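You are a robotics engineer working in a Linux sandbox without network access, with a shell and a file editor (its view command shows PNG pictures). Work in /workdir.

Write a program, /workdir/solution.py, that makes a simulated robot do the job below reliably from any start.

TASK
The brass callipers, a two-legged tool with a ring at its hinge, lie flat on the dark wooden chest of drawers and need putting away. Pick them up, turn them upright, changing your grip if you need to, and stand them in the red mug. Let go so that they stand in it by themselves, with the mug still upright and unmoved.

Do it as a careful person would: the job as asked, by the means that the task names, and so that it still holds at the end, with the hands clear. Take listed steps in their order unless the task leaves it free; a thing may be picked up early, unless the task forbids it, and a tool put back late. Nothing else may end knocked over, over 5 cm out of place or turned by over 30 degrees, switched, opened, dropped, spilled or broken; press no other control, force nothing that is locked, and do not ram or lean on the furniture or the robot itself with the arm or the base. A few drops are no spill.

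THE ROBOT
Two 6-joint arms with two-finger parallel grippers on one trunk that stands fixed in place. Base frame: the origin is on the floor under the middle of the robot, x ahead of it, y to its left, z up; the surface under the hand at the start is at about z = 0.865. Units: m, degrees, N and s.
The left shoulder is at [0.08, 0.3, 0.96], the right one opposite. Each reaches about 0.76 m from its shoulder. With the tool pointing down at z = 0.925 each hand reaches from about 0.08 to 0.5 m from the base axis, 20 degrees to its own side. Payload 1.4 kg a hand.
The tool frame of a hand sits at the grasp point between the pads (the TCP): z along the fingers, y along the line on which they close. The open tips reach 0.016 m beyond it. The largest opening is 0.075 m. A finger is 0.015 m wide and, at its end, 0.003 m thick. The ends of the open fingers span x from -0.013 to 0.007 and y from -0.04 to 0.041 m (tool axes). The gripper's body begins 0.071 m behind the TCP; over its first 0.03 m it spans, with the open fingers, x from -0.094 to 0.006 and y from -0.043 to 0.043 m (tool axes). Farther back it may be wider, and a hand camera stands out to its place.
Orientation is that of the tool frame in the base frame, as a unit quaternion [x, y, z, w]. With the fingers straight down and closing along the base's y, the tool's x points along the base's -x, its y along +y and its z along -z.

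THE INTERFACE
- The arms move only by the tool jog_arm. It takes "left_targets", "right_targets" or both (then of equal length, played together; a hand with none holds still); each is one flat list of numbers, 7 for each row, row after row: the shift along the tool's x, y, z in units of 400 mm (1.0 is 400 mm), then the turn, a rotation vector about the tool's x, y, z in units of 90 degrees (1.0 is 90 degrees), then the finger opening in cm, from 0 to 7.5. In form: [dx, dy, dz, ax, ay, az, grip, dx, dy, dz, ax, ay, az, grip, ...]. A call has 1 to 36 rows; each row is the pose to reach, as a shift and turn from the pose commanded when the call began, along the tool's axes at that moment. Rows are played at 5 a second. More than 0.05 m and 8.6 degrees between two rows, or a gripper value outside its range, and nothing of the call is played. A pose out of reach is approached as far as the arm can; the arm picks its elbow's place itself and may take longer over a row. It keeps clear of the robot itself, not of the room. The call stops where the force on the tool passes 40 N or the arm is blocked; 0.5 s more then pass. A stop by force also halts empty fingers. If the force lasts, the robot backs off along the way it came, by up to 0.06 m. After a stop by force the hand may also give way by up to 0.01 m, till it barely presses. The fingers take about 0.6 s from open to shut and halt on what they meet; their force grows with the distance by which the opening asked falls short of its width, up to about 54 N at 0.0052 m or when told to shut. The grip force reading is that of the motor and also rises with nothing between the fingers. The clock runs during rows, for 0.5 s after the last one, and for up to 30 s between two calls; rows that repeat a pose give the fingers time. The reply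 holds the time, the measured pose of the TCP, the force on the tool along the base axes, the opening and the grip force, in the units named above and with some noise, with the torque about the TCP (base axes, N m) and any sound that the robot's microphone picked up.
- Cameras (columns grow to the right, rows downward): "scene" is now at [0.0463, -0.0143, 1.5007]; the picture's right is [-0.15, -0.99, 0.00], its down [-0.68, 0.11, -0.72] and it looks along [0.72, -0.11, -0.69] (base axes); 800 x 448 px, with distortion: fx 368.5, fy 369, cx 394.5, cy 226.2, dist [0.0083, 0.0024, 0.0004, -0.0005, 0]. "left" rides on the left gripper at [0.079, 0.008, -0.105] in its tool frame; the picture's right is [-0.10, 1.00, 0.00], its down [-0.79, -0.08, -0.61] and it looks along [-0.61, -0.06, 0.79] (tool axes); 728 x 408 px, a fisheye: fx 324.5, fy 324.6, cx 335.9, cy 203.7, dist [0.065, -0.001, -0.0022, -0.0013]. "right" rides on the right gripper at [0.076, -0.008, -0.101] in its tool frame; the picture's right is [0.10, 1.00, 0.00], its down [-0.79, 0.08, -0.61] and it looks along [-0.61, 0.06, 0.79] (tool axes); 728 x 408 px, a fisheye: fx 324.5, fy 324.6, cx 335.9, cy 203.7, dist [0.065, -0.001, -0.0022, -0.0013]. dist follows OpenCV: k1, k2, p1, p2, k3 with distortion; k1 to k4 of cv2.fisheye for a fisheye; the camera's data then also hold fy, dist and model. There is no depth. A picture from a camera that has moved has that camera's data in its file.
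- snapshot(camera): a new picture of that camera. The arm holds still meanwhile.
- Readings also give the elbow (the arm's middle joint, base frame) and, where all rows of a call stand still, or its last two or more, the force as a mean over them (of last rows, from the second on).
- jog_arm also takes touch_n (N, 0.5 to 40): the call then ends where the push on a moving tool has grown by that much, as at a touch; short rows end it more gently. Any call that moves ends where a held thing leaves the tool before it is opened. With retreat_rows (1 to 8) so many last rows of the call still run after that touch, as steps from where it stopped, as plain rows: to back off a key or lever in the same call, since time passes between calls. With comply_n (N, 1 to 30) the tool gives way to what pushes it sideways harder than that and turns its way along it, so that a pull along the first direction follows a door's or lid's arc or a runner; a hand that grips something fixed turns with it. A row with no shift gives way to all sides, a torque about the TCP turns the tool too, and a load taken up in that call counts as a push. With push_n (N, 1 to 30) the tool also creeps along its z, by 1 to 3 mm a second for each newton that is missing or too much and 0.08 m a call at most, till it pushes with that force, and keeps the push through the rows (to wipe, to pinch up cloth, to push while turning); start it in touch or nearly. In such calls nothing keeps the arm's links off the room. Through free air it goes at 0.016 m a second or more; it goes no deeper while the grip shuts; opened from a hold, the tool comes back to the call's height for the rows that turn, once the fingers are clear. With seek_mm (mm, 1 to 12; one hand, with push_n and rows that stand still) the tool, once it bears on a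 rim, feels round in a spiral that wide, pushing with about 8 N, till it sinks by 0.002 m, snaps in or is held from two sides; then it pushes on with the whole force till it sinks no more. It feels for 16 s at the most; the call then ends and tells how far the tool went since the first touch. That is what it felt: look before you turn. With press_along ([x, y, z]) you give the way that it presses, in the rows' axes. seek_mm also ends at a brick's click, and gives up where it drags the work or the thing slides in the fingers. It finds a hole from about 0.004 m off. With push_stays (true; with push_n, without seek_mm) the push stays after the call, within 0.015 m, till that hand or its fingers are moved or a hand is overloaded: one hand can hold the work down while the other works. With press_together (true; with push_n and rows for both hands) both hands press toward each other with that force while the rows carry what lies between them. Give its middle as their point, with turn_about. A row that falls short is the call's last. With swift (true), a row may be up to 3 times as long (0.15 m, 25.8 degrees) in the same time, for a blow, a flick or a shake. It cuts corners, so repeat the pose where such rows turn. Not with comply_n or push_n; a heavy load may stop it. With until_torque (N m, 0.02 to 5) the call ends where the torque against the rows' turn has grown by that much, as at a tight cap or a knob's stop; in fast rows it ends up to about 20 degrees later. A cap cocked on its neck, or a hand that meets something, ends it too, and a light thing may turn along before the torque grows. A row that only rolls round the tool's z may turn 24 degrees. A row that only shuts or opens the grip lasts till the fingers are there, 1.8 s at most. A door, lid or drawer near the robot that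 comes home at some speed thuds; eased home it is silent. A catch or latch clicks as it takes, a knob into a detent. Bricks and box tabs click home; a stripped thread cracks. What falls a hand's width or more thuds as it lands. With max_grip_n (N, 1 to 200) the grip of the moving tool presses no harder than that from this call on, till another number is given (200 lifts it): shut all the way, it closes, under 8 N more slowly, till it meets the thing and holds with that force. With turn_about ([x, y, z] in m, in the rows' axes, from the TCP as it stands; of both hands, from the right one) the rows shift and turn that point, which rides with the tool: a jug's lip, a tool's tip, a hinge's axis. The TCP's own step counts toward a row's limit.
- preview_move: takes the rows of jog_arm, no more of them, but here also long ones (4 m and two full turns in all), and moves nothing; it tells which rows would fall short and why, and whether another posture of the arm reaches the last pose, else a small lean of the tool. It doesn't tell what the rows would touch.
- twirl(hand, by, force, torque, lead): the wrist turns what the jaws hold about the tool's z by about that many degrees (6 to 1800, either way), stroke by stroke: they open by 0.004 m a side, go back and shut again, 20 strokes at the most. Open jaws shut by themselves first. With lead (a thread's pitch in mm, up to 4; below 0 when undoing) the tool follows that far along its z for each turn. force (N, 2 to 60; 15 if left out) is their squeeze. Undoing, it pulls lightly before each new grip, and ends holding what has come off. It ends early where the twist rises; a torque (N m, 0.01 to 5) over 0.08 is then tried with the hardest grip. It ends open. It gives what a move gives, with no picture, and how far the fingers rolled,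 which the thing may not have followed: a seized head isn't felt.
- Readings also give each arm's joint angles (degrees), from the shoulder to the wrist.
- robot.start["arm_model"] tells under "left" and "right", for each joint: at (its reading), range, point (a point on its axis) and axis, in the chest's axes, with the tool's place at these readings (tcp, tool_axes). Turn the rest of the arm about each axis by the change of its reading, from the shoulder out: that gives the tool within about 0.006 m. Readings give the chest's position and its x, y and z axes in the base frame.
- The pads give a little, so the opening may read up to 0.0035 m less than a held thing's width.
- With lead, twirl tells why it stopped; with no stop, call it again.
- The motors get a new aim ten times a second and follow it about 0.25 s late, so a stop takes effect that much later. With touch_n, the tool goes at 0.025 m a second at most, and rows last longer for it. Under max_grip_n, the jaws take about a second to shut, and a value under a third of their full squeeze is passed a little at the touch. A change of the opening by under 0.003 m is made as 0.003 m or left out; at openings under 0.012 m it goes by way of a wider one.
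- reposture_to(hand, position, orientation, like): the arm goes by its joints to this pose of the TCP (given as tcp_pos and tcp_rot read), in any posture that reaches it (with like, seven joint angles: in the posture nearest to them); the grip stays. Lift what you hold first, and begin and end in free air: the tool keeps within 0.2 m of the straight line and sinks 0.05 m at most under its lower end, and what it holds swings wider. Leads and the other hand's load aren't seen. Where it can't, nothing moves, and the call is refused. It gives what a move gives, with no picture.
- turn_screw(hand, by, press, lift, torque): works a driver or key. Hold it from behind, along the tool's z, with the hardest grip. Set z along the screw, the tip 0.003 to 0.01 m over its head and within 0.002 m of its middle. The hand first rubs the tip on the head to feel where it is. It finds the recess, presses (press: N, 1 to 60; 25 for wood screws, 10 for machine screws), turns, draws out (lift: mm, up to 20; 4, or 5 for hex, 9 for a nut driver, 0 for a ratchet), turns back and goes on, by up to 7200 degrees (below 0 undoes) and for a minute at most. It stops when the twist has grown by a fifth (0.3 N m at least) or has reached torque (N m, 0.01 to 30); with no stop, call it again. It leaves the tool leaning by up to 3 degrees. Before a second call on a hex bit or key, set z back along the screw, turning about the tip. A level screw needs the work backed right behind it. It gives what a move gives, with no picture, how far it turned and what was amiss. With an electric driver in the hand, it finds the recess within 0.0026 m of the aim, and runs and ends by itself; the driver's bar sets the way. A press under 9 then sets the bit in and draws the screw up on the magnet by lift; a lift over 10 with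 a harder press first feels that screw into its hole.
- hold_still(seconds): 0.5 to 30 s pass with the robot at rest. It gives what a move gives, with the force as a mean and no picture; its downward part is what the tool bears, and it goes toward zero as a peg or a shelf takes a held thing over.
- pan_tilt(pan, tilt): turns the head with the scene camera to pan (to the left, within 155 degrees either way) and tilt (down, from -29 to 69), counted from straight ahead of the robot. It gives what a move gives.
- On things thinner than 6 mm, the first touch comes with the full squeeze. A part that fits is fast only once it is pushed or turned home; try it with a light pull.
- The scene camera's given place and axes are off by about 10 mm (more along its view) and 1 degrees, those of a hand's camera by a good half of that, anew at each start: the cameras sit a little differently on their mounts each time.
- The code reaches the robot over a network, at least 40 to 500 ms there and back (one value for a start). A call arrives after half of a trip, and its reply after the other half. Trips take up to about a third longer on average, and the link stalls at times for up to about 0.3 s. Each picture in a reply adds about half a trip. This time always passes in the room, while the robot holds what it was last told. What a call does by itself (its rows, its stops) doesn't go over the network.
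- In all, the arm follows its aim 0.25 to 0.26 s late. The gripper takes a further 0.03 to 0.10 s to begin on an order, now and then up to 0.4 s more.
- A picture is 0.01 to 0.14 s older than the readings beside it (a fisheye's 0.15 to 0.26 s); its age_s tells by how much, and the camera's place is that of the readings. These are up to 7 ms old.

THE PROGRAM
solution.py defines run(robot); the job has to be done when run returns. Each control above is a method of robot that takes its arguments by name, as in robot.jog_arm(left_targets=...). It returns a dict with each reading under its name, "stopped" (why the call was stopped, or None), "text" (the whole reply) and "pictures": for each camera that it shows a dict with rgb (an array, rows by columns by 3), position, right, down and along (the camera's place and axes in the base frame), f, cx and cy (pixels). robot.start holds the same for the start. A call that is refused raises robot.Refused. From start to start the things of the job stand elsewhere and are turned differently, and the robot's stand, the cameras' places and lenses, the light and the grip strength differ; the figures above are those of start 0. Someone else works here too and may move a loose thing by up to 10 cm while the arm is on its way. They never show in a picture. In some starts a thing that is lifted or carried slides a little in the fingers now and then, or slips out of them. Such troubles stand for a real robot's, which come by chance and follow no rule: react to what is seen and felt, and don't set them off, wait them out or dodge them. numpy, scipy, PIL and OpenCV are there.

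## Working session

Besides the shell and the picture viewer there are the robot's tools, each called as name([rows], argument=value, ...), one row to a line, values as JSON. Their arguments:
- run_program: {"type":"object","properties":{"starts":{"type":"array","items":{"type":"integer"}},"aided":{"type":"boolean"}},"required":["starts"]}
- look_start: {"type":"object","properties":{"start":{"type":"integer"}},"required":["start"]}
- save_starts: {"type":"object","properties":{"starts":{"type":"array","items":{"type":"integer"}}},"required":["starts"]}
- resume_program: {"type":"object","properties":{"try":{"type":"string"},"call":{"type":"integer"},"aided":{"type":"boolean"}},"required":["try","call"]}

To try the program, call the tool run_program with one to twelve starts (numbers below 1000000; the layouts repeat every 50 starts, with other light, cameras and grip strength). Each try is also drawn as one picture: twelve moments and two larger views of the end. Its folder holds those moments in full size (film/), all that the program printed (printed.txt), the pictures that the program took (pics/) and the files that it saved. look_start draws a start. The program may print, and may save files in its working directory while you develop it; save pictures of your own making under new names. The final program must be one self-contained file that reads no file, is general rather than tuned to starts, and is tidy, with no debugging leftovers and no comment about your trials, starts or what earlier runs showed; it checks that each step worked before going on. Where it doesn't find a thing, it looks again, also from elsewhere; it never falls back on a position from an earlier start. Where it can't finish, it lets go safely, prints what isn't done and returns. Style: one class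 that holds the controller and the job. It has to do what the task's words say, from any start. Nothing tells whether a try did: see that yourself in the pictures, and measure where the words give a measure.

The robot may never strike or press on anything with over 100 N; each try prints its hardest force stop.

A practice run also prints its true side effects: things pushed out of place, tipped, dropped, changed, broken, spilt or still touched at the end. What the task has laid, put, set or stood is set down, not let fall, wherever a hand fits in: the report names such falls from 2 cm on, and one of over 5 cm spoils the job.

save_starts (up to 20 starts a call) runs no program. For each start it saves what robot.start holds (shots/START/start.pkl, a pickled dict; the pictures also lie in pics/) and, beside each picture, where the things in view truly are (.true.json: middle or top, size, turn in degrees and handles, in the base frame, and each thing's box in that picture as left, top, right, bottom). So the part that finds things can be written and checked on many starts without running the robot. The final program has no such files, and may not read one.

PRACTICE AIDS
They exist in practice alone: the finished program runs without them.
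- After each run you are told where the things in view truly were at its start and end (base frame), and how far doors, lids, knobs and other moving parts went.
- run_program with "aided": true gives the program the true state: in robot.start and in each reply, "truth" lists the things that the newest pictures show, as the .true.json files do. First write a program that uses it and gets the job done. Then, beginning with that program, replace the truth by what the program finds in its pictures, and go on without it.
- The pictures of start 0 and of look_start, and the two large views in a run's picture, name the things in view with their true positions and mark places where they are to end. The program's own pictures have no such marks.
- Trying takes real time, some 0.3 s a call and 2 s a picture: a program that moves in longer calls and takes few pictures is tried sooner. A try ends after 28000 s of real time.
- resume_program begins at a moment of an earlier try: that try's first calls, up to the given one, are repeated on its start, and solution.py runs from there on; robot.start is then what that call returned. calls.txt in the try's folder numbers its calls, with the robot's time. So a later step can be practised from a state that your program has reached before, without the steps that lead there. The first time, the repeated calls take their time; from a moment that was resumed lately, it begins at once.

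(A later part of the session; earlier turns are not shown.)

```bash
cd /workdir && grep -n "stands_in_mug" -A32 dev/src/b_job.py | sed -n 1,140p; for d in runs/02[4-9]_* runs/03*; do echo -n "$d: "; grep -h ^standing $d/log.txt 2>/dev/null | awk '{printf "%s ", $2}'; echo; done
```

```text
345:            if stands_in_mug(view, maps, self.mug):
346-                return None
347-            lying = self.find_lying(view, maps)
348-            if lying is not None:
349-                self.map_top(view, maps, *lying)
350-                return lying
351-        raise Setback('the mug or the callipers are not to be seen')
352-
353-    def inspect(self, hand, hinge, yaw):
354-        """The pose of the lying callipers as the hand's own camera shows it.
355-
356-        They lie level, so a slope of theirs is really the hand's, and their place allows for it.
357-        """
358-        view, maps = self.look(hand)
359-        pos, rot = self.pose(hand)
360-        if hand not in self.mount:
361-            offset = finger_offset(view, maps['finger'], pos, rot, self.gap(hand))
362-            if offset is None:
363-                raise Setback('the hand camera does not show the fingers clearly')
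364-            self.mount[hand] = offset @ rot
365-            view['pos'] -= offset
366-            self.log('mount', self.mount[hand])  # DEV
367-        xs, ys = hinge[:2, None] + [-0.06, 0.06]
368-        yaws = yaw + np.arange(-16, 17, 2)
369-        score, place, turned = search_callipers(view, maps['brass'], xs, ys, yaws)
370-        if score > 0.2:
371-            place, axes, (share,) = fit_outline(
372-                view, [(maps['brass'], CALLIPERS)], place, turn('z', turned),
373-                [0.02, 0.02, 0.012, 3, 3, 5], (12, 10, 7, 5, 3, 2))
374-            self.log('inspect', round(score, 2), place, rotation_vector(axes @ turn('z', -yaw)), share)  # DEV
375-            if share > 0.55:
376-                return pos + turn('z', heading(axes[:, 0])) @ axes.T @ (place - pos), axes
377-        raise Setback('the callipers are not where they were seen')
runs/024_start250: 0.112 0.107 1.249 
runs/024_start252: 0.173 0.177 1.106 
runs/024_start253: 0.339 0.344 1.435 
runs/024_start254: 0.182 0.206 0.188 0.202 0.189 0.190 0.194 0.199 1.316 
runs/024_start256: 0.179 0.165 1.306 
runs/024_start259: 0.319 0.357 1.059 
runs/024_start261: 0.319 0.336 0.335 0.341 0.332 0.343 0.331 0.333 0.328 0.329 0.329 0.333 0.322 0.336 0.337 0.331 
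runs/024_start264: 0.153 0.154 0.157 0.156 1.273 
runs/024_start267: 0.505 0.530 0.526 0.533 0.536 1.226 
runs/024_start269: 0.248 0.241 0.250 0.260 1.278 
runs/024_start273: 0.389 0.362 0.337 1.736 
runs/024_start278: 0.333 0.357 1.206 
runs/025_start261: 0.309 0.339 0.331 1.276 
runs/025_start273: 0.415 0.375 1.713 
runs/025_start302: 0.225 0.190 1.490 
runs/025_start304: 0.190 0.183 1.345 
runs/025_start308: 0.260 0.270 1.697 
runs/025_start311: 0.383 0.405 1.329 
runs/025_start312: 0.169 0.191 0.188 0.186 0.186 1.056 
runs/025_start316: 0.120 0.115 1.666 
runs/025_start321: 0.376 0.283 0.339 1.316 
runs/025_start323: 0.363 0.357 0.358 0.377 1.067 
runs/025_start327: 0.180 0.184 1.736 
runs/025_start329: 0.433 0.466 1.488 
runs/026_start351: 0.318 0.291 1.650 
runs/026_start355: 0.481 0.412 0.453 0.416 0.474 0.479 1.325 
runs/026_start357: 0.614 0.623 1.265 
runs/026_start360: 0.330 0.362 0.313 0.369 0.351 0.343 0.325 0.318 0.347 0.312 0.354 0.319 0.335 0.339 0.342 0.379 0.364 0.326 0.340 0.316 0.312 0.326 0.314 0.296 
runs/026_start363: 0.270 0.255 0.309 0.267 1.546 
runs/026_start365: 0.220 0.285 0.259 0.267 0.306 0.222 0.281 0.303 0.323 0.284 1.065 
runs/026_start368: 0.164 0.215 0.998 
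runs/026_start370: 0.433 0.440 1.388 
runs/026_start372: 0.449 0.494 1.640 
runs/026_start374: 0.117 0.135 0.123 0.115 1.448 
runs/026_start375: 0.415 0.427 1.521 
runs/026_start376: 0.320 0.303 1.217 
runs/032_start360: 0.383 0.338 1.312 
runs/032_start365: 0.229 0.277 1.019 
runs/032_start400: 0.200 0.177 1.371 
runs/032_start413: 0.279 0.278 1.459 
runs/032_start425: 0.284 0.292 1.347 
runs/032_start429: 0.479 0.513 0.494 0.546 1.324 
runs/032_start455: 0.454 0.455 1.670 
runs/032_start466: 0.119 0.107 1.664 
runs/032_start474: 0.352 0.342 0.357 0.358 0.329 1.252 
runs/032_start475: 0.296 0.315 0.296 0.306 1.762 
runs/032_start479: 0.380 0.359 0.359 0.351 1.079 
runs/032_start514: 0.272 0.275 0.259 0.266 1.357 
```

```bash
cd /workdir && sed -n 1,520p solution.py
```

```text
"""Stand the brass callipers, ring up, in the red mug.

The callipers are carried by their hinge, taken from above so that the legs hang down once the
hand is level.  Where the hinge is beyond such a grip they are first drawn nearer by the legs.
Things are found by fitting their outlines to the pictures, and the free hand's camera guides
the tips into the mug.  After every slide or setback the job goes on from a fresh look.

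A pose is a place and a matrix of axes; a load is the callipers' pose in the tool frame.
Units are metres and degrees.
"""
from collections import namedtuple
from contextlib import suppress
from itertools import product

import cv2
import numpy as np
from scipy import ndimage, signal
from scipy.spatial.transform import Rotation

TOP = 0.865                       # height of the chest's top
UP = np.array([0.0, 0.0, 1.0])
SIDE = {'left': 1, 'right': -1}
OTHER = {'left': 'right', 'right': 'left'}
SHOULDER = {hand: np.array([0.06, 0.3 * side, 0.96]) for hand, side in SIDE.items()}
HAND_EYE = np.array([0.079, 0.0, -0.105])     # a hand's camera in its tool frame
WRIST = np.array([-0.044, 0.0, -0.1665])      # and its wrist


# ------------------------------------------------------------------------------------ geometry

def turn(axis, degrees):
    """Rotation matrices about one base axis, for a number or an array of angles."""
    angle = np.radians(np.asarray(degrees, float))
    vector = angle.reshape(-1, 1) * np.eye(3)['xyz'.index(axis)]
    return Rotation.from_rotvec(vector).as_matrix().reshape(angle.shape + (3, 3))


def orient(yaw, tilt):
    """Tool axes with the fingers tilted from straight down toward the heading yaw."""
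    return turn('z', yaw) @ turn('y', -np.asarray(tilt, float)) @ np.diag([-1.0, 1.0, -1.0])


def rotation(vector):
    return Rotation.from_rotvec(vector, degrees=True).as_matrix()


def rotation_vector(matrix):
    return Rotation.from_matrix(matrix).as_rotvec(degrees=True)


def carry(points, pos, rot):
    """Points of a body in the base frame, for one pose of it or for an array of poses."""
    return np.asarray(points) @ np.swapaxes(rot, -1, -2) + np.asarray(pos)[..., None, :]


def carry_balls(balls, pos, rot):
    """The same for balls (x, y, z, radius) and one pose."""
    return np.c_[carry(balls[:, :3], pos, rot), balls[:, 3]]


def unit(vector):
    return vector / np.linalg.norm(vector, axis=-1, keepdims=True)


def heading(vector):
    return np.degrees(np.arctan2(vector[..., 1], vector[..., 0]))


def wrap(degrees):
    return (degrees + 180) % 360 - 180


def circle(centre, radius, axis, count=32):
    """Points of a circle round one of the axes."""
    angle = np.linspace(0, 2 * np.pi, count, endpoint=False)[:, None]
    first, second = np.roll(np.eye(3), -'xyz'.index(axis), 0)[1:]
    return np.asarray(centre) + radius * (np.cos(angle) * first + np.sin(angle) * second)


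def joint_margin(hand, pos, rot):
    """Degrees that the tightest joint has left at these tool poses; negative out of reach."""
    wrist = pos + rot @ WRIST - SHOULDER[hand]
    x, y, z = np.moveaxis(turn('z', -heading(wrist)) @ rot, -1, 0)
    pitch = np.arctan2(z[..., 0], z[..., 2]) % (2 * np.pi)
    out = np.hypot(wrist[..., 0], wrist[..., 1]) - 0.02 - 0.074 * np.sin(pitch)
    rise = wrist[..., 2] - 0.074 * np.cos(pitch)
    upper, lower = 0.264, 0.2523
    cosine = (out ** 2 + rise ** 2 - upper ** 2 - lower ** 2) / (2 * upper * lower)
    bend = np.arccos(np.clip(cosine, -1, 1))
    shoulder = np.arctan2(out, rise) - np.arctan2(lower * np.sin(bend), upper + lower * cosine)
    nod = np.degrees(pitch - shoulder - bend) - 13.76
    across = np.stack([np.cos(pitch), 0 * pitch, -np.sin(pitch)], -1)
    roll = np.degrees(np.arctan2((y * across).sum(-1), (x * across).sum(-1)))
    swing = np.degrees(np.arcsin(np.clip(z[..., 1], -1, 1)))
    return np.min([np.degrees(bend) - 10, 155 - np.degrees(bend), 88 - abs(nod),
                   80 - abs(swing), 118 - abs(roll)], 0)


# -------------------------------------------------------------------------------------- shapes
# A shape is a list of convex parts, each given by points.  The callipers' frame sits in the
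# hinge, x toward the ring and z across their flat; the mug's sits under its middle.

LEG_LENGTH = 0.1295
HINGE_RADIUS = 0.0112
LEG = [(-0.004, 0.0048, 0.0036), (-0.0965, 0.0213, 0.0036), (-LEG_LENGTH, 0.0248, 0.0018)]
CALLIPERS = [np.vstack([circle([x, side * y, 0], r, 'x', 12) for x, y, r in LEG[i:i + 2]])
             for side in (1, -1) for i in (0, 1)]
CALLIPERS += [np.vstack([circle([0, 0, z], HINGE_RADIUS, 'z') for z in (0.003, 0.004)]),
              np.vstack([circle([x, 0, 0], 0.0043, 'x', 12) for x in (0.005, 0.0325)])]
TIPS = np.array([-LEG_LENGTH, 0, 0])
BALANCE = np.array([-0.035, 0, 0])
CALLIPERS_BALLS = np.array([(x, side * y, 0, r) for side in (1, -1) for x, y, r in (
    (0.043, 0, 0.016), (0.02, 0, 0.006), (0, 0, 0.011), (-0.03, 0.009, 0.004),
    (-0.06, 0.015, 0.004), (-0.095, 0.021, 0.004), (-LEG_LENGTH, 0.025, 0.002))])
LYING_HEIGHT = TOP + 0.005

MUG_RADIUS, MUG_HEIGHT, MUG_DEPTH = 0.039, 0.095, 0.088
MUG_RIM = [circle([0, 0, MUG_HEIGHT], MUG_RADIUS, 'z', 48)]
MUG_WALL = [np.vstack([circle([0, 0, 0], MUG_RADIUS - 0.004, 'z', 48),
                       circle([0, 0, 0.005], MUG_RADIUS, 'z', 48), MUG_RIM[0]])]


def finger_ends(gap):
    """The last 30 mm of both fingers, in the tool frame."""
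    sections = [(0.016, 0.003, 0.004, 0.0026), (0.0145, -0.0054, 0.0066, 0.0026),
                (0.006, -0.0138, 0.0066, 0.004), (-0.016, -0.0285, 0.0066, 0.0086)]
    return [np.array([[x, side * (gap / 2 + y), z] for z, back, front, thick in sections
                      for x in (back, front) for y in (0, thick)]) for side in (1, -1)]


def hand_balls(gap):
    """Balls (x, y, z, radius) that cover a hand and its camera; the fingertips come first."""
    fingers = [(x, side * (gap / 2 + y), z, r) for x, y, z, r in (
        (0, 0.002, 0.009, 0.007), (-0.008, 0.004, -0.014, 0.015), (-0.016, 0.006, -0.048, 0.024),
        (-0.044, 0.004, -0.044, 0.014)) for side in (1, -1)]
    rails = [(x, side * y, z, r) for x, y, z, r in (
        (-0.02, 0.03, -0.085, 0.026), (-0.056, 0.033, -0.069, 0.015),
        (-0.084, 0.033, -0.069, 0.015)) for side in (1, -1)]
    body = [(-0.08, 0, -0.073, 0.02), (-0.044, 0, -0.11, 0.05), (-0.044, 0, -0.17, 0.05),
            (0.04, 0, -0.115, 0.015), (0.087, 0, -0.113, 0.022)]
    return np.array(fingers + rails + body)


# -------------------------------------------------------------------------------------- vision

def without_cast(rgb):
    """A picture's colours, scaled so that its palest things are a slightly warm white."""
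    colours = cv2.blur(rgb, (5, 5))[::3, ::3].reshape(-1, 3)
    colours = colours[colours.max(1) < 245]
    paleness = colours.min(1)
    white = np.median(colours[paleness >= np.percentile(paleness, 95)], 0) + 1
    wanted = np.clip(white / white[1], (1.04, 1, 0.8), (1.2, 1, 0.96)) * white[1]
    return np.minimum(rgb * wanted / white, 255).astype(np.float32)


def view_of(picture):
    """A picture with its camera as arrays."""
    axes = np.array([picture['right'], picture['down'], picture['along']], float).T
    left, _, right = np.linalg.svd(axes)
    return {'rgb': without_cast(picture['rgb']), 'rot': left @ right,
            'pos': np.array(picture['position'], float),
            'focal': np.array([picture['f'], picture.get('fy', picture['f'])]),
            'centre': np.array([picture['cx'], picture['cy']]),
            'dist': list(picture.get('dist', [])) + [0.0] * 5,
            'fisheye': picture.get('model') == 'fisheye'}


def project(view, points):
    """The pixels at which the camera sees these points."""
    x, y, z = np.moveaxis((points - view['pos']) @ view['rot'], -1, 0)
    k = view['dist']
    if view['fisheye']:
        radius = np.hypot(x, y) + 1e-12
        angle = np.arctan2(radius, z)
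        gain = angle * np.polyval([k[3], k[2], k[1], k[0], 1], np.minimum(angle, 1.4) ** 2) / radius
        u, v = x * gain, y * gain
    else:
        x, y = x / np.maximum(z, 1e-3), y / np.maximum(z, 1e-3)
        square = x * x + y * y
        gain = np.polyval([k[4], k[1], k[0], 1], np.minimum(square, 3))
        u = x * gain + 2 * k[2] * x * y + k[3] * (square + 2 * x * x)
        v = y * gain + 2 * k[3] * x * y + k[2] * (square + 2 * y * y)
    return np.stack([u, v], -1) * view['focal'] + view['centre']


def sample(image, pixels, outside=0.0):
    """The image's values at these pixels."""
    if image.ndim == 3:
        return np.stack([sample(plane, pixels, outside) for plane in np.moveaxis(image, -1, 0)], -1)
    return ndimage.map_coordinates(image, [pixels[..., 1], pixels[..., 0]], order=1, cval=outside)


def plane_grid(xs, ys, z):
    x, y = np.meshgrid(xs, ys, indexing='ij')
    return np.stack([x, y, np.full_like(x, z)], -1)


def wood_colour(view):
    """The middle colour of the brown that the camera sees on the work top, or None."""
    grid = plane_grid(np.arange(0.40, 0.70, 0.005), np.arange(-0.40, 0.25, 0.005), TOP)
    colours = sample(view['rgb'], project(view, grid)).reshape(-1, 3)
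    r, g, b = colours.T
    brown = (r - b > 0.4 * r + 5) & (g - b > 0.15 * (r - b)) & (g - b < 0.63 * (r - b))
    return np.median(colours[brown], 0) if brown.sum() > 300 else None


def colour_maps(view, wood):
    """How much each pixel looks like brass, red or white glaze, a finger and so on, 0 to 1."""
    r, g, b = np.moveaxis(cv2.GaussianBlur(view['rgb'], (0, 0), 0.6), -1, 0)
    yellow = g - b - (r - b) * (wood[1] - wood[2]) / (wood[0] - wood[2])
    brass = np.minimum(yellow, 2 * (r - g)) / (r + g + 60) / 0.09
    red = np.minimum(-yellow / (r + 40) / 0.2, (r - g) / (r + 20) / 0.5)
    white = (np.minimum(g, b) - wood[2]) / (1.5 * wood[0])
    tint = (np.maximum(r, g) - b) / (wood[0] - wood[2])
    finger = np.minimum(1.15 - tint / 0.8, 1.7 - g / wood[0])
    clutter = np.maximum(np.minimum(1.5 - tint / 0.5, 2 - g / wood[1]),
                         abs(yellow) / (r + g + 60) / 0.12)
    maps = {'brass': brass, 'red': red, 'white': white, 'finger': finger, 'clutter': clutter}
    return {name: np.clip(image, 0, 1).astype(np.float32) for name, image in maps.items()}


def silhouette(view, parts, pos, rot, spacing=3.0):
    """Points round a shape as the camera sees it, and their outward normals in the picture."""
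    eye = (view['pos'] - pos) @ rot
    middle = np.vstack(parts).mean(0) - eye
    ahead = unit(middle)
    right = unit(np.cross(ahead, [0.31, 0.52, 0.79]))
    frame = np.stack([right, np.cross(ahead, right), ahead], -1)

    def flatten(points):
        local = (points - eye) @ frame
        return (local[:, :2] / local[:, 2:] * view['focal'][0]).astype(np.float32)

    hulls = [part[cv2.convexHull(flatten(part), returnPoints=False)[:, 0]] for part in parts]
    flats = [flatten(hull) for hull in hulls]
    points, tangents = [], []
    for hull, flat in zip(hulls, flats):
        edges = np.roll(hull, -1, 0) - hull
        ends = np.r_[0, np.cumsum(np.linalg.norm(np.roll(flat, -1, 0) - flat, axis=1))]
        where = np.interp(np.arange(0.5, ends[-1], spacing), ends, np.arange(len(ends)))
        index = where.astype(int) % len(hull)
        along = hull[index] + edges[index] * (where % 1)[:, None]
        keep = [all(cv2.pointPolygonTest(other, p.tolist(), True) < 0.3 for other in flats
                    if other is not flat) for p in flatten(along)]
        points.append(along[keep])
        tangents.append(unit(edges[index][keep]))
    points, tangents = np.vstack(points), np.vstack(tangents)
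    step = unit(project(view, carry(points + 1e-4 * tangents, pos, rot))
                - project(view, carry(points, pos, rot)))
    return points, np.stack([step[:, 1], -step[:, 0]], -1)


def fit_outline(view, layers, pos, rot, spread, reaches):
    """Move a shape till its outline lies on the edges of the pictures that go with it.

    layers holds (image, parts) pairs, spread the expected error of the given pose (three
    shifts, three turns, base axes) and reaches how many pixels to search in each round.
    Gives the pose and, for each layer, the share of the outline that found its edge.
    """
    spread = np.asarray(spread, float)

    def place(x):
        return pos + x[:3] * spread[:3], rotation(x[3:6] * spread[3:]) @ rot

    x = np.zeros(7)               # the pose's change, then how far blur moves all edges out
    for reach in reaches:
        offsets = np.arange(-reach - 1, reach + 1.1, 0.25)
        rows, misses, strengths = [], [], []
        for image, parts in layers:
            points, normals = silhouette(view, parts, *place(x))
            pixels = project(view, carry(points, *place(x)))
            lines = pixels[:, None] + normals[:, None] * offsets[:, None]
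            profile = sample(image, lines, np.nan)
            drop = np.nan_to_num(profile[:, :-8] - profile[:, 8:])
            drop = ndimage.gaussian_filter1d(drop, 1.5, axis=1)
            best = np.argmax(drop * np.exp(-0.5 * (offsets[4:-4] / reach) ** 2), 1)
            misses.append(offsets[4:-4][best] - 0.5 * x[6])
            strengths.append(np.clip((drop.max(1) - 0.08) / 0.15, 0, 1))
            moved = [project(view, carry(points, *place(x + 0.01 * e))) for e in np.eye(7)[:6]]
            outward = ((moved - pixels) * normals).sum(-1).T / 0.01
            rows.append(np.c_[outward, np.full(len(best), 0.5)])
        slope, miss, strength = np.vstack(rows), np.hstack(misses), np.hstack(strengths)
        step = np.zeros(7)
        for scale in np.linspace(reach, max(0.7, reach / 4), 5):
            weight = strength / (1 + ((miss - slope @ step) / scale) ** 2) ** 2 / 2
            weighted = slope.T * weight
            step = np.linalg.solve(weighted @ slope + np.eye(7), weighted @ miss - x)
        x += step
    shares = [np.mean(s * (abs(m - r @ step) < 1.5)) for r, m, s in zip(rows, misses, strengths)]
    return *place(x), shares


def search_callipers(view, brass, xs, ys, yaws, step=0.002):
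    """The best match of callipers lying with the hinge within xs and ys: score, place, heading."""
    pad = 0.15
    grid = plane_grid(np.arange(xs[0] - pad, xs[1] + pad, step),
                      np.arange(ys[0] - pad, ys[1] + pad, step), LYING_HEIGHT)
    flat = cv2.GaussianBlur(sample(brass, project(view, grid)), (0, 0), 1.0)
    border = int(pad / step)
    hinges = np.argwhere(cv2.blur(flat, (5, 5))[border:-border, border:-border] > 0.25) + border
    along = np.linspace(-0.045, -0.122, 12)
    spine = np.interp(-along, [-x for x, _, _ in LEG], [y for _, y, _ in LEG])
    lines = [np.c_[along, spine], np.c_[along, -spine]]
    lines.append(np.c_[np.linspace(-0.008, 0.025, 12), np.zeros(12)])
    flanks = np.array([0.011, 0.011, 0.018])[:, None, None] * [0, 1]
    probes = np.array([lines, lines + flanks, lines - flanks])
    best = (0.0, None, None)
    for yaw in yaws if len(hinges) else []:
        shifts = np.rint(probes @ turn('z', yaw)[:2, :2].T / step).astype(int)
        cells = hinges[:, None, None, None] + shifts
        values = flat[cells[..., 0], cells[..., 1]]
        ridge = (values[:, 0] - values[:, 1:].max(1)).mean(-1)
        score = (ridge.min(-1) + ridge.mean(-1)) / 2
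        if score.max() > best[0]:
            best = (score.max(), grid[tuple(hinges[score.argmax()])], yaw)
    return best


def search_mug(view, maps, places):
    """The best match of the mug standing at one of these places: score and place."""
    facing = turn('z', heading(view['pos'] - places))
    ring = circle([0, 0, 0], 1, 'z', 16)
    near = ring[ring[:, 0] > 0.3] * MUG_RADIUS
    wall = np.vstack([near + z * UP for z in (0.015, 0.045, 0.075)])
    beside = [[0, side * (MUG_RADIUS + 0.012), z] for side in (1, -1) for z in (0.02, 0.05, 0.08)]
    mouth = ring * (MUG_RADIUS - 0.006) + MUG_HEIGHT * UP

    def mean(name, points):
        return sample(maps[name], project(view, carry(points, places, facing))).mean(-1)

    score = (mean('red', wall) - mean('red', beside) - mean('red', mouth)
             + np.minimum(mean('white', mouth), 0.5)) / 1.5
    return score.max(), places[score.argmax()]


def handle_headings(view, red, mug):
    """The headings in which the mug's handle may point: where it is seen, or else hidden."""
    headings = np.arange(0, 360, 10)
    bow = [[r, 0, z] for r, z in ((0.056, 0.081), (0.066, 0.073), (0.071, 0.058), (0.068, 0.042),
                                  (0.058, 0.028))]
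    pixels = project(view, carry(bow, mug, turn('z', headings)))
    body = cv2.convexHull(project(view, MUG_WALL[0] + mug).astype(np.float32))
    open_to_view = np.array([[cv2.pointPolygonTest(body, p.tolist(), True) < -2 for p in row]
                             for row in pixels])
    seen = sample(ndimage.maximum_filter(red, 3), pixels)
    score = ((np.minimum(seen, 0.6) - 0.3) * open_to_view).sum(1)
    return headings[score > score.max() - 0.65]


def front_edge(view):
    """Where the top ends toward the robot: a glint with the top drawer's dark gap below it."""
    xs = np.arange(0.22, 0.52, 0.001)
    scores = []
    for slope in np.arange(-0.048, 0.05, 0.006):
        grid = plane_grid(xs, np.arange(-0.2, 0.16, 0.004), TOP)
        grid[..., 0] += slope * grid[..., 1]
        light = np.log(sample(view['rgb'], project(view, grid), np.nan).sum(-1) + 10)
        ridge = np.nan_to_num(light[3:-3] - (light[:-6] + light[6:]) / 2)
        line = np.clip(ridge, -0.15, 0.15).mean(1)
        scores.append(line[14:] - ndimage.minimum_filter1d(line, 7)[:-14])
    score = max(scores, key=np.max)
    return xs[17:-3][score > 0.85 * score.max()].max() - 0.005


def shelf_corner(view, white, edge):
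    """The near corner of the pale shelf that rises from the top's left end."""
    ys = np.arange(0.0, 0.5, 0.002)
    pale = sample(white, project(view, plane_grid(edge + np.arange(0.2, 0.42, 0.01), ys, TOP)), 1)
    stretch = ndimage.minimum_filter1d(np.median(pale, 0), 15, origin=-7)[:-15]
    return np.array([edge + 0.13, ys[np.argmax(stretch > 0.7 * stretch.max())] - 0.01])


def finger_offset(view, image, pos, rot, gap):
    """How far from their read place the camera shows its own fingers, or None."""
    parts = finger_ends(gap)
    points, normals = silhouette(view, parts, pos, rot, 5)
    across, ahead = np.arange(-0.018, 0.0181, 0.002), np.arange(-0.024, 0.0241, 0.006)
    shifts = np.stack(np.meshgrid(across, across, ahead), -1).reshape(-1, 3) @ view['rot'].T
    pixels = project(view, carry(points, pos + shifts, rot))
    score = (sample(image, pixels - 3 * normals) - sample(image, pixels + 3 * normals)).mean(1)
    found, _, (share,) = fit_outline(view, [(image, parts)], pos + shifts[score.argmax()], rot,
                                     [0.01] * 3 + [0.5] * 3, (6, 4, 2))
    return found - pos if share > 0.45 else None


def match_callipers(view, brass, pos, rot, shown=LEG_LENGTH):
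    """How well callipers in each of these poses match, from the ring to this far down the legs."""
    down = np.linspace(0.012, shown - 0.003, 14)
    spine = np.interp(down, [-x for x, _, _ in LEG], [y for _, y, _ in LEG])
    probes = np.vstack([np.c_[-down, spine], np.c_[-down, -spine], [[0.015, 0], [0.025, 0]]])
    points = carry(np.c_[probes, np.zeros(len(probes))], pos, rot)
    axis = rot[..., None, :, 0]
    aside = unit(np.cross(axis, points - view['pos'])) * 0.011

    def seen(where):
        return sample(brass, project(view, where))

    score = (seen(points) - (seen(points + aside) + seen(points - aside)) / 2).mean(-1)
    if shown < LEG_LENGTH:
        return score
    ends = points[..., [13, 27], :]
    return score + 0.2 * (seen(ends) - seen(ends - 0.007 * axis)).mean(-1)


def find_held(view, brass, tips, axes):
    """The tips' place, the axes and the share of outline found, for hanging callipers.

    The pads keep them from twisting: a fit that twists far has laid both legs on one.
    """
    ahead = unit((tips - view['pos']) * [1, 1, 0])
    aside, lean = (a.reshape(-1, 1) for a in np.meshgrid(
        np.arange(-0.03, 0.0301, 0.0015), np.arange(-8, 9, 2)))
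    rot = rotation(lean * ahead) @ axes
    fits = []
    for height in np.arange(-0.028, 0.015, 0.007):
        pos = tips + aside * np.cross(ahead, UP) + height * UP - rot @ TIPS
        best = match_callipers(view, brass, pos, rot).argmax()
        fits.append(fit_outline(view, [(brass, CALLIPERS)], pos[best], rot[best],
                                [0.003] * 3 + [2, 2, 1.2], (4, 3, 2, 2)))

    def merit(fit):
        twist = abs(rotation_vector(axes.T @ fit[1])[0])
        return fit[2][0] + match_callipers(view, brass, *fit[:2]) - max(0, twist - 3.5) / 10

    pos, rot, (share,) = max(fits, key=merit)
    return pos + rot @ TIPS, rot, share


def find_gripped(view, brass, hinge, axes):
    """The hinge's place, the axes and the share of outline found, from the holding hand's camera.

    The hinge stays between the fingertips, so its distance from the camera is kept.  A pose far
    from the given one has to fit clearly better than one close to it.
    """
    hinge, axes = (hinge - view['pos']) @ view['rot'], view['rot'].T @ axes
    local = {**view, 'pos': np.zeros(3), 'rot': np.eye(3)}
    pitch, roll, down = (a.ravel() for a in np.meshgrid(
        np.arange(-44, 45, 4), np.arange(-24, 25, 3), np.arange(-0.021, 0.0091, 0.002)))
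    pos, rot = hinge + down[:, None] * [0, 1, 0], axes @ turn('z', roll) @ turn('y', pitch)
    best = match_callipers(local, brass, pos, rot, 0.06).argmax()
    close, far = (fit_outline(local, [(brass, CALLIPERS)], *guess,
                              [0.002, 0.002, 0.0001, 3, 0.5, 3], (9, 9, 6, 4, 2))
                  for guess in ((hinge, axes), (pos[best], rot[best])))
    pos, rot, (share,) = far if far[2][0] > close[2][0] + 0.06 else close
    return view['pos'] + view['rot'] @ pos, view['rot'] @ rot, share


def legs_in_mouth(view, maps, mug, axes):
    """Whether both legs cross the white of the mug's mouth and neither hangs before its wall."""
    mouth = mug + MUG_HEIGHT * UP
    back = unit((view['pos'] - mug) * [1, 1, 0])
    aside = np.cross(UP, back)
    band = (mouth + np.arange(-0.034, 0.0341, 0.001)[:, None, None] * aside
            + np.arange(0, 0.0061, 0.0015)[:, None] * axes[:, 0])
    r, _, b = np.moveaxis(sample(view['rgb'], project(view, band)), -1, 0)
    tint = ndimage.gaussian_filter1d(np.median(r - b, 1), 0.8) / (np.median(r) + 15)
    legs = len(signal.find_peaks(tint, prominence=0.13, distance=7)[0])
    wall = (mouth + MUG_RADIUS * (turn('z', np.arange(-70, 71, 2)) @ back)[:, None]
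            - np.arange(0.004, 0.011, 0.002)[:, None] * UP)
    outside = sample(maps['brass'], project(view, wall)).mean(1).max() > 0.3
    one_behind_the_other = abs(axes[:, 1] @ aside) < 0.25
    return legs >= (1 if one_behind_the_other else 2) and not outside


def stands_in_mug(view, maps, mug):
    """Whether the picture shows brass in the mug's mouth and the hinge end sticking out of it."""
    way, lean, spin, back = np.array(list(product(
        range(0, 360, 5), range(0, 35, 2), (-24, -8, 8, 24, 90), (-0.005, 0.008, 0.02)))).T
    rot = turn('z', way) @ turn('y', lean - 90) @ turn('x', spin)
    tips = mug + (MUG_HEIGHT - MUG_DEPTH) * UP - back[:, None] * turn('z', way)[..., 0]
    above = match_callipers(view, maps['brass'], tips - rot @ TIPS, rot, shown=0.04).max()
    span = np.arange(-0.03, 0.0301, 0.002)
    grid = plane_grid(span, span, MUG_HEIGHT)
    mouth = mug + grid[np.hypot(grid[..., 0], grid[..., 1]) < 0.03]
    dull, bright = np.percentile(sample(maps['brass'], project(view, mouth)), (25, 92))
    return above + 1.5 * (bright - dull) > 0.7


# ----------------------------------------------------------------------------------------- job

PINCH = np.array([0.0, 0.0, 0.016])     # the middle between the fingertips, in the tool frame

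# A spot to grip: its place on the callipers, the fingers' turn and opening, the widths that
# they may close to, and their greatest tilt.
Spot = namedtuple('Spot', 'place slant opening widths steepest')
HINGE = Spot(np.zeros(3), 0, 0.046, (0.016, 0.026), 22)
LEG_SPOTS = [Spot(np.array([x, side * y, 0]), -10 * side, 0.034, (0.003, 0.013), 42)
             for x, y in ((-0.075, 0.0175), (-0.09, 0.020)) for side in (1, -1)]
Grip = namedtuple('Grip', 'hand spot facing tilt')      # facing: 0 toward the ring, 180 the tips
Hold = namedtuple('Hold', 'hand taken load')            # taken: the tool's pose as it gripped

ATTEMPTS = 24
LOW = TOP + 0.05                        # a hand under this height rises before it travels
HOVER = 0.06                            # how far the tips pass above the mug's rim
HELD_UP = 0.012                         # a tool this far above its command is resting on something
RING_AT_REST = np.array([[0.064, 0, 0.16, 0.012]])      # as a ball, from under the mug's middle
BEST_TILT = 10                          # lays the ends of the fingers flat on the top
EMPTY = 0.003                           # fingers shut farther than this hold nothing
FIRST_PULLS = ((0, 0, 0), (-0.03, 0, 0), (-0.06, 0, 0), (0, 0.04, 0), (0, -0.04, 0))
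SPARES = {0.02: 0, 0.01: 1.5, 0.0: 4}   # reach to spare at the mug, and the cost of having no more
ASIDES = (0, 8, -8, 16, -16, 25, 35, 45, -25)   # how far the hand may turn from its arm at the mug
MAP_XS, MAP_YS = np.arange(0.2, 0.95, 0.003), np.arange(-0.75, 0.45, 0.003)


class Setback(Exception):
    """A step did not work; the job goes on from a fresh look."""


def between(start, end, step, swing):
    """Evenly spaced poses after start up to end, at most step (m) and swing (degrees) apart."""
    shift, spin = end[0] - start[0], rotation_vector(end[1] @ start[1].T)
    count = int(np.ceil(max(1, np.linalg.norm(shift) / step, np.linalg.norm(spin) / swing)))
    return [(start[0] + shift * part, rotation(spin * part) @ start[1])
            for part in np.arange(1, count + 1) / count]


def along_path(start, path, step=0.02, swing=5):
    """The places and the axes of such poses all along a path."""
    poses = []
    for first, second in zip([start, *path], path):
```

```bash
cd /workdir && grep -n "bright - dull" dev/src/a_head.py && sed -i 's/return above + 1.5 \* (bright - dull) > 0.7/return above + 1.5 * (bright - dull) > 0.8/' dev/src/a_head.py && dev/build.sh final && diff solution.py dev/final_v11.py; sed -n 520,960p solution.py
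```

```text
476:    CallipersJob.log('standing', above + 1.5 * (bright - dull), above)  # DEV
477:    return above + 1.5 * (bright - dull) > 0.7
1384 solution.py
476c476
<     return above + 1.5 * (bright - dull) > 0.8
---
>     return above + 1.5 * (bright - dull) > 0.7
    for first, second in zip([start, *path], path):
        poses += between(first, second, step, swing)
    return np.array([pos for pos, _ in poses]), np.array([rot for _, rot in poses])


def short_of(wanted, actual):
    """By how much actual falls short of wanted; zero where it does not."""
    return np.maximum(0, wanted - actual)


def blend(sightings):
    """The vector that best fits these (vector, rows that weigh its error) pairs."""
    return np.linalg.lstsq(np.vstack([rows for _, rows in sightings]),
                           np.hstack([rows @ vector for vector, rows in sightings]), rcond=None)[0]


def grip_pose(hinge, yaw, grip, height=0.0):
    """Tool poses with the fingertips at a height over a spot of the lying callipers."""
    rot = orient(yaw + grip.facing + grip.spot.slant, grip.tilt)
    return hinge + turn('z', yaw) @ grip.spot.place + (height - 0.005) * UP - rot @ PINCH, rot


def as_load(tool, hinge, axes):
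    """The load for callipers seen in this pose; the pads hold the hinge's disc square to them."""
    pos, rot = tool
    along = axes[:, 0] @ rot
    flat = unit(np.cross(along, [0, 1, 0]))
    return (hinge - pos) @ rot * [1, 0, 1], np.stack([along, np.cross(flat, along), flat], -1)


class CallipersJob:
    """The controller and the job."""

    def __init__(self, robot):
        self.robot = robot
        self.readings = robot.start
        self.aim = {hand: self.pose(hand) for hand in SIDE}
        self.opening = {hand: 0.075 for hand in SIDE}
        self.wood = dict.fromkeys(('scene', *SIDE), (80.0, 45.0, 15.0))
        self.mount = {}                   # by hand: where its camera shows the tool, tool axes
        self.scene_shift = np.zeros(3)    # brings the scene camera's places to the arm's
        self.mug = None
        self.columns = None               # mug and handle as upright cylinders (x, y, radius, top)
        self.edge = None                  # x of the top's front edge
        self.shelf = None                 # x and y of the corner of what stands at its left end
        self.clutter = None               # map of the top: distance to the nearest other thing
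        self.pale = None                  # map of the top: where brass is hard to see
        self.map_origin = None
        self.berth = 0.06                 # room to keep; less once scene_shift is known
        self.failed_grips = []
        self.failed_takes = 0             # each one asks for more reach to spare at the next
        self.hold = None

    # ----------------------------------------------------------------------------------- motion

    def pose(self, hand):
        return (np.array(self.readings[hand + '_tcp_pos']),
                Rotation.from_quat(self.readings[hand + '_tcp_rot']).as_matrix())

    def gap(self, hand):
        return self.readings[hand + '_finger_gap']

    def move(self, hand, path, step=0.035, swing=7, rest=0, exact=True, **options):
        """Go through the poses of path in straight lines.

        A stop on the way is a setback; if exact, so is a pose that is out of reach.
        """
        poses = list(zip(*along_path(self.aim[hand], path, step, swing)))
        poses += poses[-1:] * rest
        while poses:
            batch, poses = poses[:36], poses[36:]
            origin, axes = self.aim[hand]
            rows = [np.r_[(pos - origin) @ axes / 0.4, rotation_vector(axes.T @ rot) / 90,
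                          self.opening[hand] * 100] for pos, rot in batch]
            self.readings = self.robot.jog_arm(**{hand + '_targets': np.ravel(rows).tolist()},
                                               **options)
            self.aim[hand] = batch[-1]
            if self.readings['stopped'] or 'out of reach' in self.readings['text']:
                self.aim[hand] = self.pose(hand)
                if self.readings['stopped'] or exact:
                    raise Setback(self.readings['stopped'] or f'the {hand} arm fell short')

    def shift(self, hand, by, **options):
        pos, rot = self.aim[hand]
        self.move(hand, [(pos + by, rot)], **options)

    def lag(self, hand):
        """How far the soft joints leave the tool from its command."""
        return self.pose(hand)[0] - self.aim[hand][0]

    def settle(self, hand, within=0.002, rounds=3):
        """Bring the tool to the pose last commanded, by commanding beyond it."""
        goal = self.aim[hand]
        for _ in range(rounds):
            pos, rot = self.pose(hand)
            miss, askew = goal[0] - pos, goal[1] @ rot.T
            if np.linalg.norm(miss) > 0.05:
                raise Setback(f'the {hand} arm did not get to its aim')
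            if np.linalg.norm(miss) < within and np.linalg.norm(rotation_vector(askew)) < 1.5:
                return
            self.move(hand, [(self.aim[hand][0] + 0.85 * miss, askew @ self.aim[hand][1])], rest=1)

    def steer(self, hand, place, within=None):
        """Go to a place from where the tool really is, then make up for its lag sideways."""
        self.shift(hand, place - self.pose(hand)[0], step=0.008)
        for _ in range(3 if within else 0):
            pos, rot = self.pose(hand)
            aside = (place - pos) @ rot[:, 1]
            if abs(aside) < within:
                return
            self.shift(hand, aside * rot[:, 1], rest=1)

    def set_opening(self, hand, opening, **options):
        self.opening[hand] = opening
        self.move(hand, [self.aim[hand]], rest=2, **options)

    def rise(self, hand, height):
        """Go straight up, tilting the fingers outward only as far as the wrist needs."""
        pos, rot = self.aim[hand]
        outward = turn('z', heading(pos - SHOULDER[hand]))
        path = []
        for up in (height / 3, height):
            rots = outward @ turn('y', -np.linspace(0, min(200 * up, 20), 9)) @ outward.T @ rot
            margins = np.minimum(joint_margin(hand, pos + up * UP, rots), 7)
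            path.append((pos + up * UP, rots[margins.argmax()]))
        self.move(hand, path, step=0.015, exact=False)

    def room(self, pos, rot, balls):
        """The least distance from a body's balls to the mug and the shelf, for each pose."""
        centres = carry(balls[:, :3], pos, rot)
        beside = np.linalg.norm(centres[..., None, :2] - self.columns[:, :2], axis=-1)
        above = centres[..., None, 2] - self.columns[:, 3]
        mug = np.hypot(np.maximum(beside - self.columns[:, 2], 0), np.maximum(above, 0)).min(-1)
        shelf = np.linalg.norm(np.maximum(self.shelf - centres[..., :2], 0), axis=-1)
        return (np.minimum(mug, shelf) - balls[:, 3]).min(-1)

    def travel(self, hand, goal, load=None, exact=True):
        """Go to a pose by the first of a few routes that is within reach and clear of things."""
        start = self.aim[hand]
        balls = hand_balls(self.opening[hand])
        if load is not None:
            balls = np.vstack([balls, carry_balls(CALLIPERS_BALLS, *load)])

        def drawn_in(pose, up, back, straighten=0.0):
            out = (pose[0] - SHOULDER[hand]) * [1, 1, 0]
            easy = orient(heading(out), max(25, np.degrees(np.arccos(-pose[1][2, 2]))))
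            rot = rotation(straighten * rotation_vector(easy @ pose[1].T)) @ pose[1]
            return pose[0] + up * UP - back * unit(out), rot

        detours = [(0.05, 0.02), (0.02, 0.07), (0.10, 0.05), (0.07, 0.12), (0.15, 0.10),
                   (0.06, 0.04, 0.5), (0.10, 0.05, 1), (0.15, 0.10, 1)]
        firsts, lasts = ([[]] + [[drawn_in(pose, *detour)] for detour in detours]
                         for pose in (start, goal))
        best, best_rating = None, -0.015 if exact else -np.inf
        for first, last in sorted(product(firsts, lasts), key=lambda pair: len(pair[0] + pair[1])):
            route = first + last + [goal]
            pos, rot = along_path(start, route)
            least = min(3, joint_margin(hand, *start), joint_margin(hand, *goal)) - 0.5
            rating = min(0, joint_margin(hand, pos, rot).min() - least) / 100
            if self.mug is not None:
                ends = min(self.berth, self.room(*start, balls), self.room(*goal, balls))
                rating += min(0, self.room(pos, rot, balls).min() - ends + 0.002)
            lowest = (carry(balls[:, :3], pos, rot)[..., 2] - balls[:, 3]).min(-1)
            rating += min(0, lowest.min() - min(lowest[0], lowest[-1], TOP + 0.04) + 0.003)
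            if rating > best_rating:
                best, best_rating = route, rating
            if rating == 0:
                break
        if best is None:
            raise Setback(f'no clear way for the {hand} hand')
        self.move(hand, best, exact=exact)

    def park(self, hand, out=0.0):
        """Take an empty hand up and then back beside the trunk, out of the head's view."""
        pos = self.pose(hand)[0]
        home = np.array([0.25, (0.36 + out) * SIDE[hand], 0.99]), orient(0, 15)
        if np.linalg.norm(pos - home[0]) < 0.025:
            return
        if pos[2] < LOW:
            self.rise(hand, LOW + 0.02 - pos[2])
        self.travel(hand, home, exact=False)
        if np.linalg.norm(self.lag(hand)) > 0.012:
            self.aim[hand] = self.pose(hand)

    # ---------------------------------------------------------------------------------- looking

    def look(self, camera):
        """A new picture, with the camera's place put right as far as it is known, and its maps."""
        view = view_of(self.robot.snapshot(camera=camera)['pictures'][camera])
        wood = wood_colour(view)
        if wood is not None:
            self.wood[camera] = wood
        maps = colour_maps(view, self.wood[camera])
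        if camera == 'scene':
            view['pos'] += self.scene_shift
        elif camera in self.mount:
            view['pos'] -= self.pose(camera)[1] @ self.mount[camera]
        return view, maps

    def find_mug(self, view, maps, near=None):
        """The middle of the mug's mouth and its axes as this picture shows them, or None."""
        if near is None:
            places = plane_grid(self.edge + np.arange(0, 0.5, 0.006),
                                self.shelf[1] + np.arange(-0.9, 0.03, 0.006), TOP)
            spread, least = [0.015, 0.015, 0.001, 0.5, 0.5, 0.01], (0.42, 0.5)
        else:
            ray, span = unit(near - view['pos']), np.arange(-0.06, 0.061, 0.004)
            aside = unit(np.cross(ray, UP))
            shifts = np.stack(np.meshgrid(span[5::5], span, span), -1)
            places = near + shifts @ [ray, aside, np.cross(aside, ray)]
            spread, least = [0.02, 0.02, 0.015, 4, 4, 0.01], (0.3, 0.3)
        score, place = search_mug(view, maps, places.reshape(-1, 3))
        if score < 0.4:
            return None
        layers = [(maps['red'], MUG_WALL), (maps['white'], MUG_RIM)]
        place, axes, shares = fit_outline(view, layers, place, np.eye(3), spread,
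                                          (5, 3, 2) if near is None else (10, 7, 5, 3, 2))
        return (place + MUG_HEIGHT * axes[:, 2], axes) if all(np.greater(shares, least)) else None

    def note_mug(self, view, maps):
        """Bring the mug's place up to date from a scene picture; tells whether it was seen."""
        found = self.find_mug(view, maps)
        if found is None:
            return False
        place = found[0] - MUG_HEIGHT * UP
        if self.mug is None or np.linalg.norm(place - self.mug) > 0.008:
            ways = turn('z', handle_headings(view, maps['red'], place))[:, :2, 0]
            handle = [[*(place[:2] + way * out), 0.013, TOP + 0.087]
                      for way, out in product(ways, (0.05, 0.065))]
            self.columns = np.array([[*place[:2], MUG_RADIUS, TOP + MUG_HEIGHT], *handle])
        self.mug = place
        return True

    def look_at_mug(self, camera):
        """A new picture and its maps, with the camera's place reckoned from the mug; or None."""
        view, maps = self.look(camera)
        if camera == 'scene':
            return (view, maps) if self.note_mug(view, maps) else None
        mug = self.find_mug(view, maps, self.mug)
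        if mug is None:
            return None
        view['pos'] = self.mug + MUG_HEIGHT * UP + (view['pos'] - mug[0]) @ mug[1]
        view['rot'] = mug[1].T @ view['rot']
        return view, maps

    def mug_has_moved(self, view, maps):
        before = self.mug
        return self.note_mug(view, maps) and np.linalg.norm(self.mug - before) > 0.008

    def find_lying(self, view, maps):
        """The hinge's place and the heading of the lying callipers in a scene picture, or None."""
        xs, ys = (self.edge - 0.01, self.edge + 0.5), (-0.68, 0.36)
        score, hinge, yaw = search_callipers(view, maps['brass'], xs, ys, np.arange(-180, 180, 3))
        if score < 0.15:
            return None
        hinge, axes, (share,) = fit_outline(
            view, [(maps['brass'], CALLIPERS)], hinge, turn('z', yaw),
            [0.01, 0.01, 0.001, 0.5, 0.5, 5], (3, 2, 2))
        return (np.r_[hinge[:2], LYING_HEIGHT], heading(axes[:, 0])) if share > 0.65 else None

    def map_top(self, view, maps, hinge, yaw):
        """Map how far each place on the top is from other things, and where it is pale."""
        grid = plane_grid(MAP_XS, MAP_YS, TOP)
        pixels = project(view, grid)
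        self.map_origin = grid[0, 0]
        own = carry(CALLIPERS_BALLS[:, :3], hinge, turn('z', yaw))
        apart = np.linalg.norm(grid[..., None, :] - own, axis=-1) - CALLIPERS_BALLS[:, 3]
        other = (apart.min(-1) > 0.018) & (grid[..., 0] > self.edge + 0.02)
        taken = (cv2.GaussianBlur(sample(maps['clutter'], pixels, 1), (0, 0), 0.8) > 0.5) & other
        self.clutter = ndimage.distance_transform_edt(~taken) * 0.003
        self.pale = ((sample(maps['white'], pixels) > 0.3) & other).astype(float)

    def on_map(self, layer, points):
        return sample(layer, (points - self.map_origin)[..., 1::-1] / 0.003)

    def shift_scene(self, offset):
        """Move all that the head has seen, and will see, to where a hand finds it."""
        self.scene_shift = self.scene_shift + offset
        self.map_origin = self.map_origin + offset
        self.mug = self.mug + offset
        self.columns[:, :2] += offset[:2]
        self.shelf = self.shelf + offset[:2]
        self.edge += offset[0]
        self.berth = 0.035

    def survey(self):
        """Look over the top with both hands aside: the lying callipers, or None if they stand."""
        for pan, tilt, out in ((0, 55, 0), (20, 48, 0.08), (-25, 60, 0.08), (0, 42, 0.14)):
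            for hand in SIDE:
                self.park(hand, out)
            if abs(np.subtract(self.readings['head pan, tilt'], (pan, tilt))).max() > 1.5:
                self.readings = self.robot.pan_tilt(pan=pan, tilt=tilt)
            view, maps = self.look('scene')
            self.edge = front_edge(view)
            self.shelf = shelf_corner(view, maps['white'], self.edge)
            if not self.note_mug(view, maps):
                continue
            if stands_in_mug(view, maps, self.mug):
                return None
            lying = self.find_lying(view, maps)
            if lying is not None:
                self.map_top(view, maps, *lying)
                return lying
        raise Setback('the mug or the callipers are not to be seen')

    def inspect(self, hand, hinge, yaw):
        """The pose of the lying callipers as the hand's own camera shows it.

        They lie level, so a slope of theirs is really the hand's, and their place allows for it.
        """
        view, maps = self.look(hand)
        pos, rot = self.pose(hand)
        if hand not in self.mount:
            offset = finger_offset(view, maps['finger'], pos, rot, self.gap(hand))
            if offset is None:
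                raise Setback('the hand camera does not show the fingers clearly')
            self.mount[hand] = offset @ rot
            view['pos'] -= offset
        xs, ys = hinge[:2, None] + [-0.06, 0.06]
        yaws = yaw + np.arange(-16, 17, 2)
        score, place, turned = search_callipers(view, maps['brass'], xs, ys, yaws)
        if score > 0.2:
            place, axes, (share,) = fit_outline(
                view, [(maps['brass'], CALLIPERS)], place, turn('z', turned),
                [0.02, 0.02, 0.012, 3, 3, 5], (12, 10, 7, 5, 3, 2))
            if share > 0.55:
                return pos + turn('z', heading(axes[:, 0])) @ axes.T @ (place - pos), axes
        raise Setback('the callipers are not where they were seen')

    def follow(self, hand, hinge, axes, shown):
        """Their pose from close by, where only so much of the legs is sure to show."""
        view, maps = self.look(hand)
        span = np.arange(-0.016, 0.0161, 0.002)
        places = hinge + plane_grid(span, span, 0).reshape(-1, 3)
        scores = match_callipers(view, maps['brass'], places, axes, shown)
        place, found, (share,) = fit_outline(
            view, [(maps['brass'], CALLIPERS)], places[scores.argmax()], axes,
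            [0.01, 0.01, 0.002, 1, 1, 3], (12, 9, 6, 4, 2))
        if share < 0.22:
            raise Setback('the callipers are not where they were seen')
        return place, found

    # --------------------------------------------------------------------------------- planning

    def grip_fits(self, hinge, yaw, grip, room):
        """Whether the hand can come down on callipers in these poses with this grip."""
        pos, rot = grip_pose(hinge, yaw, grip)
        return ((joint_margin(grip.hand, pos, rot) > 4)
                & (joint_margin(grip.hand, pos + 0.02 * UP, rot) > 2)
                & (self.room(pos, rot, hand_balls(grip.spot.opening)) > room))

    def hinge_tilt(self, hand, hinge, yaw, most, spare, room=0.015):
        """The best tilt up to most for taking the hinge with reach to spare; infinite for none."""
        farther = hinge + spare * unit((hinge - SHOULDER[hand]) * [1, 1, 0])
        tilts = np.full(np.shape(yaw), np.inf)
        for tilt in sorted(range(2, most + 1, 2), key=lambda tilt: -abs(tilt - BEST_TILT + 0.5)):
            grip = Grip(hand, HINGE, 0, tilt)
            fits = self.grip_fits(hinge, yaw, grip, room) & self.grip_fits(farther, yaw, grip, 0)
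            tilts = np.where(fits, tilt, tilts)
        pose = grip_pose(hinge, yaw, Grip(hand, HINGE, 0, 0))
        tips = carry(hand_balls(HINGE.opening)[:2, :3], *pose)
        return np.where(self.on_map(self.clutter, tips).min(-1) > room / 2, tilts, np.inf)

    def standing_pose(self, hand, load, spares):
        """The tool pose that holds the callipers' tips in the mug's mouth, or None.

        They lean a little away from the hand, so that they have only a short way to the rim,
        and so far that the fingers never point above level.  Some reach is left to spare, and
        where it can be, the ring comes to rest clear of the shelf.
        """
        least_lean = np.degrees(np.arctan2(load[1][2, 0], -load[1][0, 0]))
        outward = heading(self.mug - SHOULDER[hand])
        ways = outward - SIDE[hand] * np.array(ASIDES)
        rooms = ((0.025, 0), (0.015, 0), (0.015, -np.inf), (0.006, -np.inf))
        for spare, (hand_room, ring_room), lean, way in product(spares, rooms, (11, 7), ways):
            axes = turn('z', way) @ turn('y', max(lean, least_lean) - 90)
            rot = axes @ load[1].T
            pos = self.entry(axes) - rot @ (load[0] + load[1] @ TIPS)
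            ends = pos + np.outer([-MUG_DEPTH, HOVER, HOVER], UP)
            ends[2] += spare * turn('z', outward)[:, 0]
            if (joint_margin(hand, ends, rot).min() > 2
                    and self.room(ends[0], rot, hand_balls(0.05)[4:]) > hand_room
                    and self.room(self.mug, turn('z', way), RING_AT_REST) > ring_room):
                return pos, rot
        return None

    def carriers(self):
        """For each hand that can reach the mug: its most tilt at the hinge, and its cost."""
        carriers = {}
        for spare, hand, tilt in product(SPARES, SIDE, (16, 12, 8)):
            rot = orient(0, tilt)
            load = PINCH + 0.005 * rot[2], rot.T
            if hand not in carriers and self.standing_pose(hand, load, [spare]):
                carriers[hand] = tilt, SPARES[spare]
        if not carriers:
            raise Setback('the mug is out of reach')
        return carriers

    def entry(self, axes):
        """Where the tips are to enter the mouth so that the legs end just short of the rim."""
        ahead = unit(np.cross(axes[:, 1], UP))
        slope = axes[:, 0] @ ahead / axes[2, 0]
        off_centre = np.clip(0.021 - MUG_DEPTH * slope, -0.013, 0.005)
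        return self.mug + MUG_HEIGHT * UP + off_centre * ahead

    def slide_goals(self, carriers, hinge, yaw):
        """Free places and headings for the callipers, each with its cost.

        First those where a carrier can take the hinge, then those that lead toward them.
        All leave room for a finger on either side of it.
        """
        steps = np.arange(-0.24, 0.241, 0.015)
        dx, dy, spin = (a.ravel() for a in np.meshgrid(steps, steps, np.arange(-100, 101, 10)))
        goals, yaws = hinge + np.c_[dx, dy, 0 * dx], yaw + spin
        balls = np.vstack([CALLIPERS_BALLS, [(0, side * 0.025, 0, 0.005) for side in (1, -1)]])
        points = carry(balls[:, :3], goals, turn('z', yaws))
        free = (self.on_map(self.clutter, points) - balls[:, 3]).min(-1)
        inside = points[..., 0].min(-1) - self.edge
        balance = np.minimum(goals[:, 0], (goals + turn('z', yaws) @ BALANCE)[:, 0]) - self.edge
        good = (free > 0.006) & (inside > -0.025) & (balance > 0.045)
        goals, yaws = goals[good], yaws[good]
        costs = (short_of(0.02, free[good]) / 0.015 + short_of(0.01, inside[good]) / 0.03
                 + np.linalg.norm(goals - hinge, axis=1) / 0.2 + abs(yaws - yaw) / 90)
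        taking, nearing = [], []
        for hand, (most, cost) in carriers.items():
            out = (goals - SHOULDER[hand]) * [1, 1, 0]
            reach, askew = np.linalg.norm(out, axis=1), abs(wrap(yaws - heading(out)))
            near = reach < 0.55
            tilts = np.full(len(goals), np.inf)
            tilts[near] = self.hinge_tilt(hand, goals[near], yaws[near], most, spare=0.02)
            taking.append(costs + cost + short_of(tilts, BEST_TILT) / 5 + (askew / 70) ** 2)
            nearing.append(costs + cost + short_of(reach, 0.46) / 0.02 + askew / 15)
        for totals in (taking, nearing):
            total, best = np.min(totals, 0), np.unique(np.argsort(totals)[:, :400])
            best = best[np.isfinite(total[best])]
            yield goals[best], yaws[best], total[best]

    def plan_slide(self, carriers, hinge, yaw, like=None):
        """A grip and a way over the top toward where a carrier can take the hinge."""
        grips = [grip for grip in self.sliding_grips(hinge, yaw)
                 if like is None or (grip.hand, grip.facing) == (like.hand, like.facing)]
```

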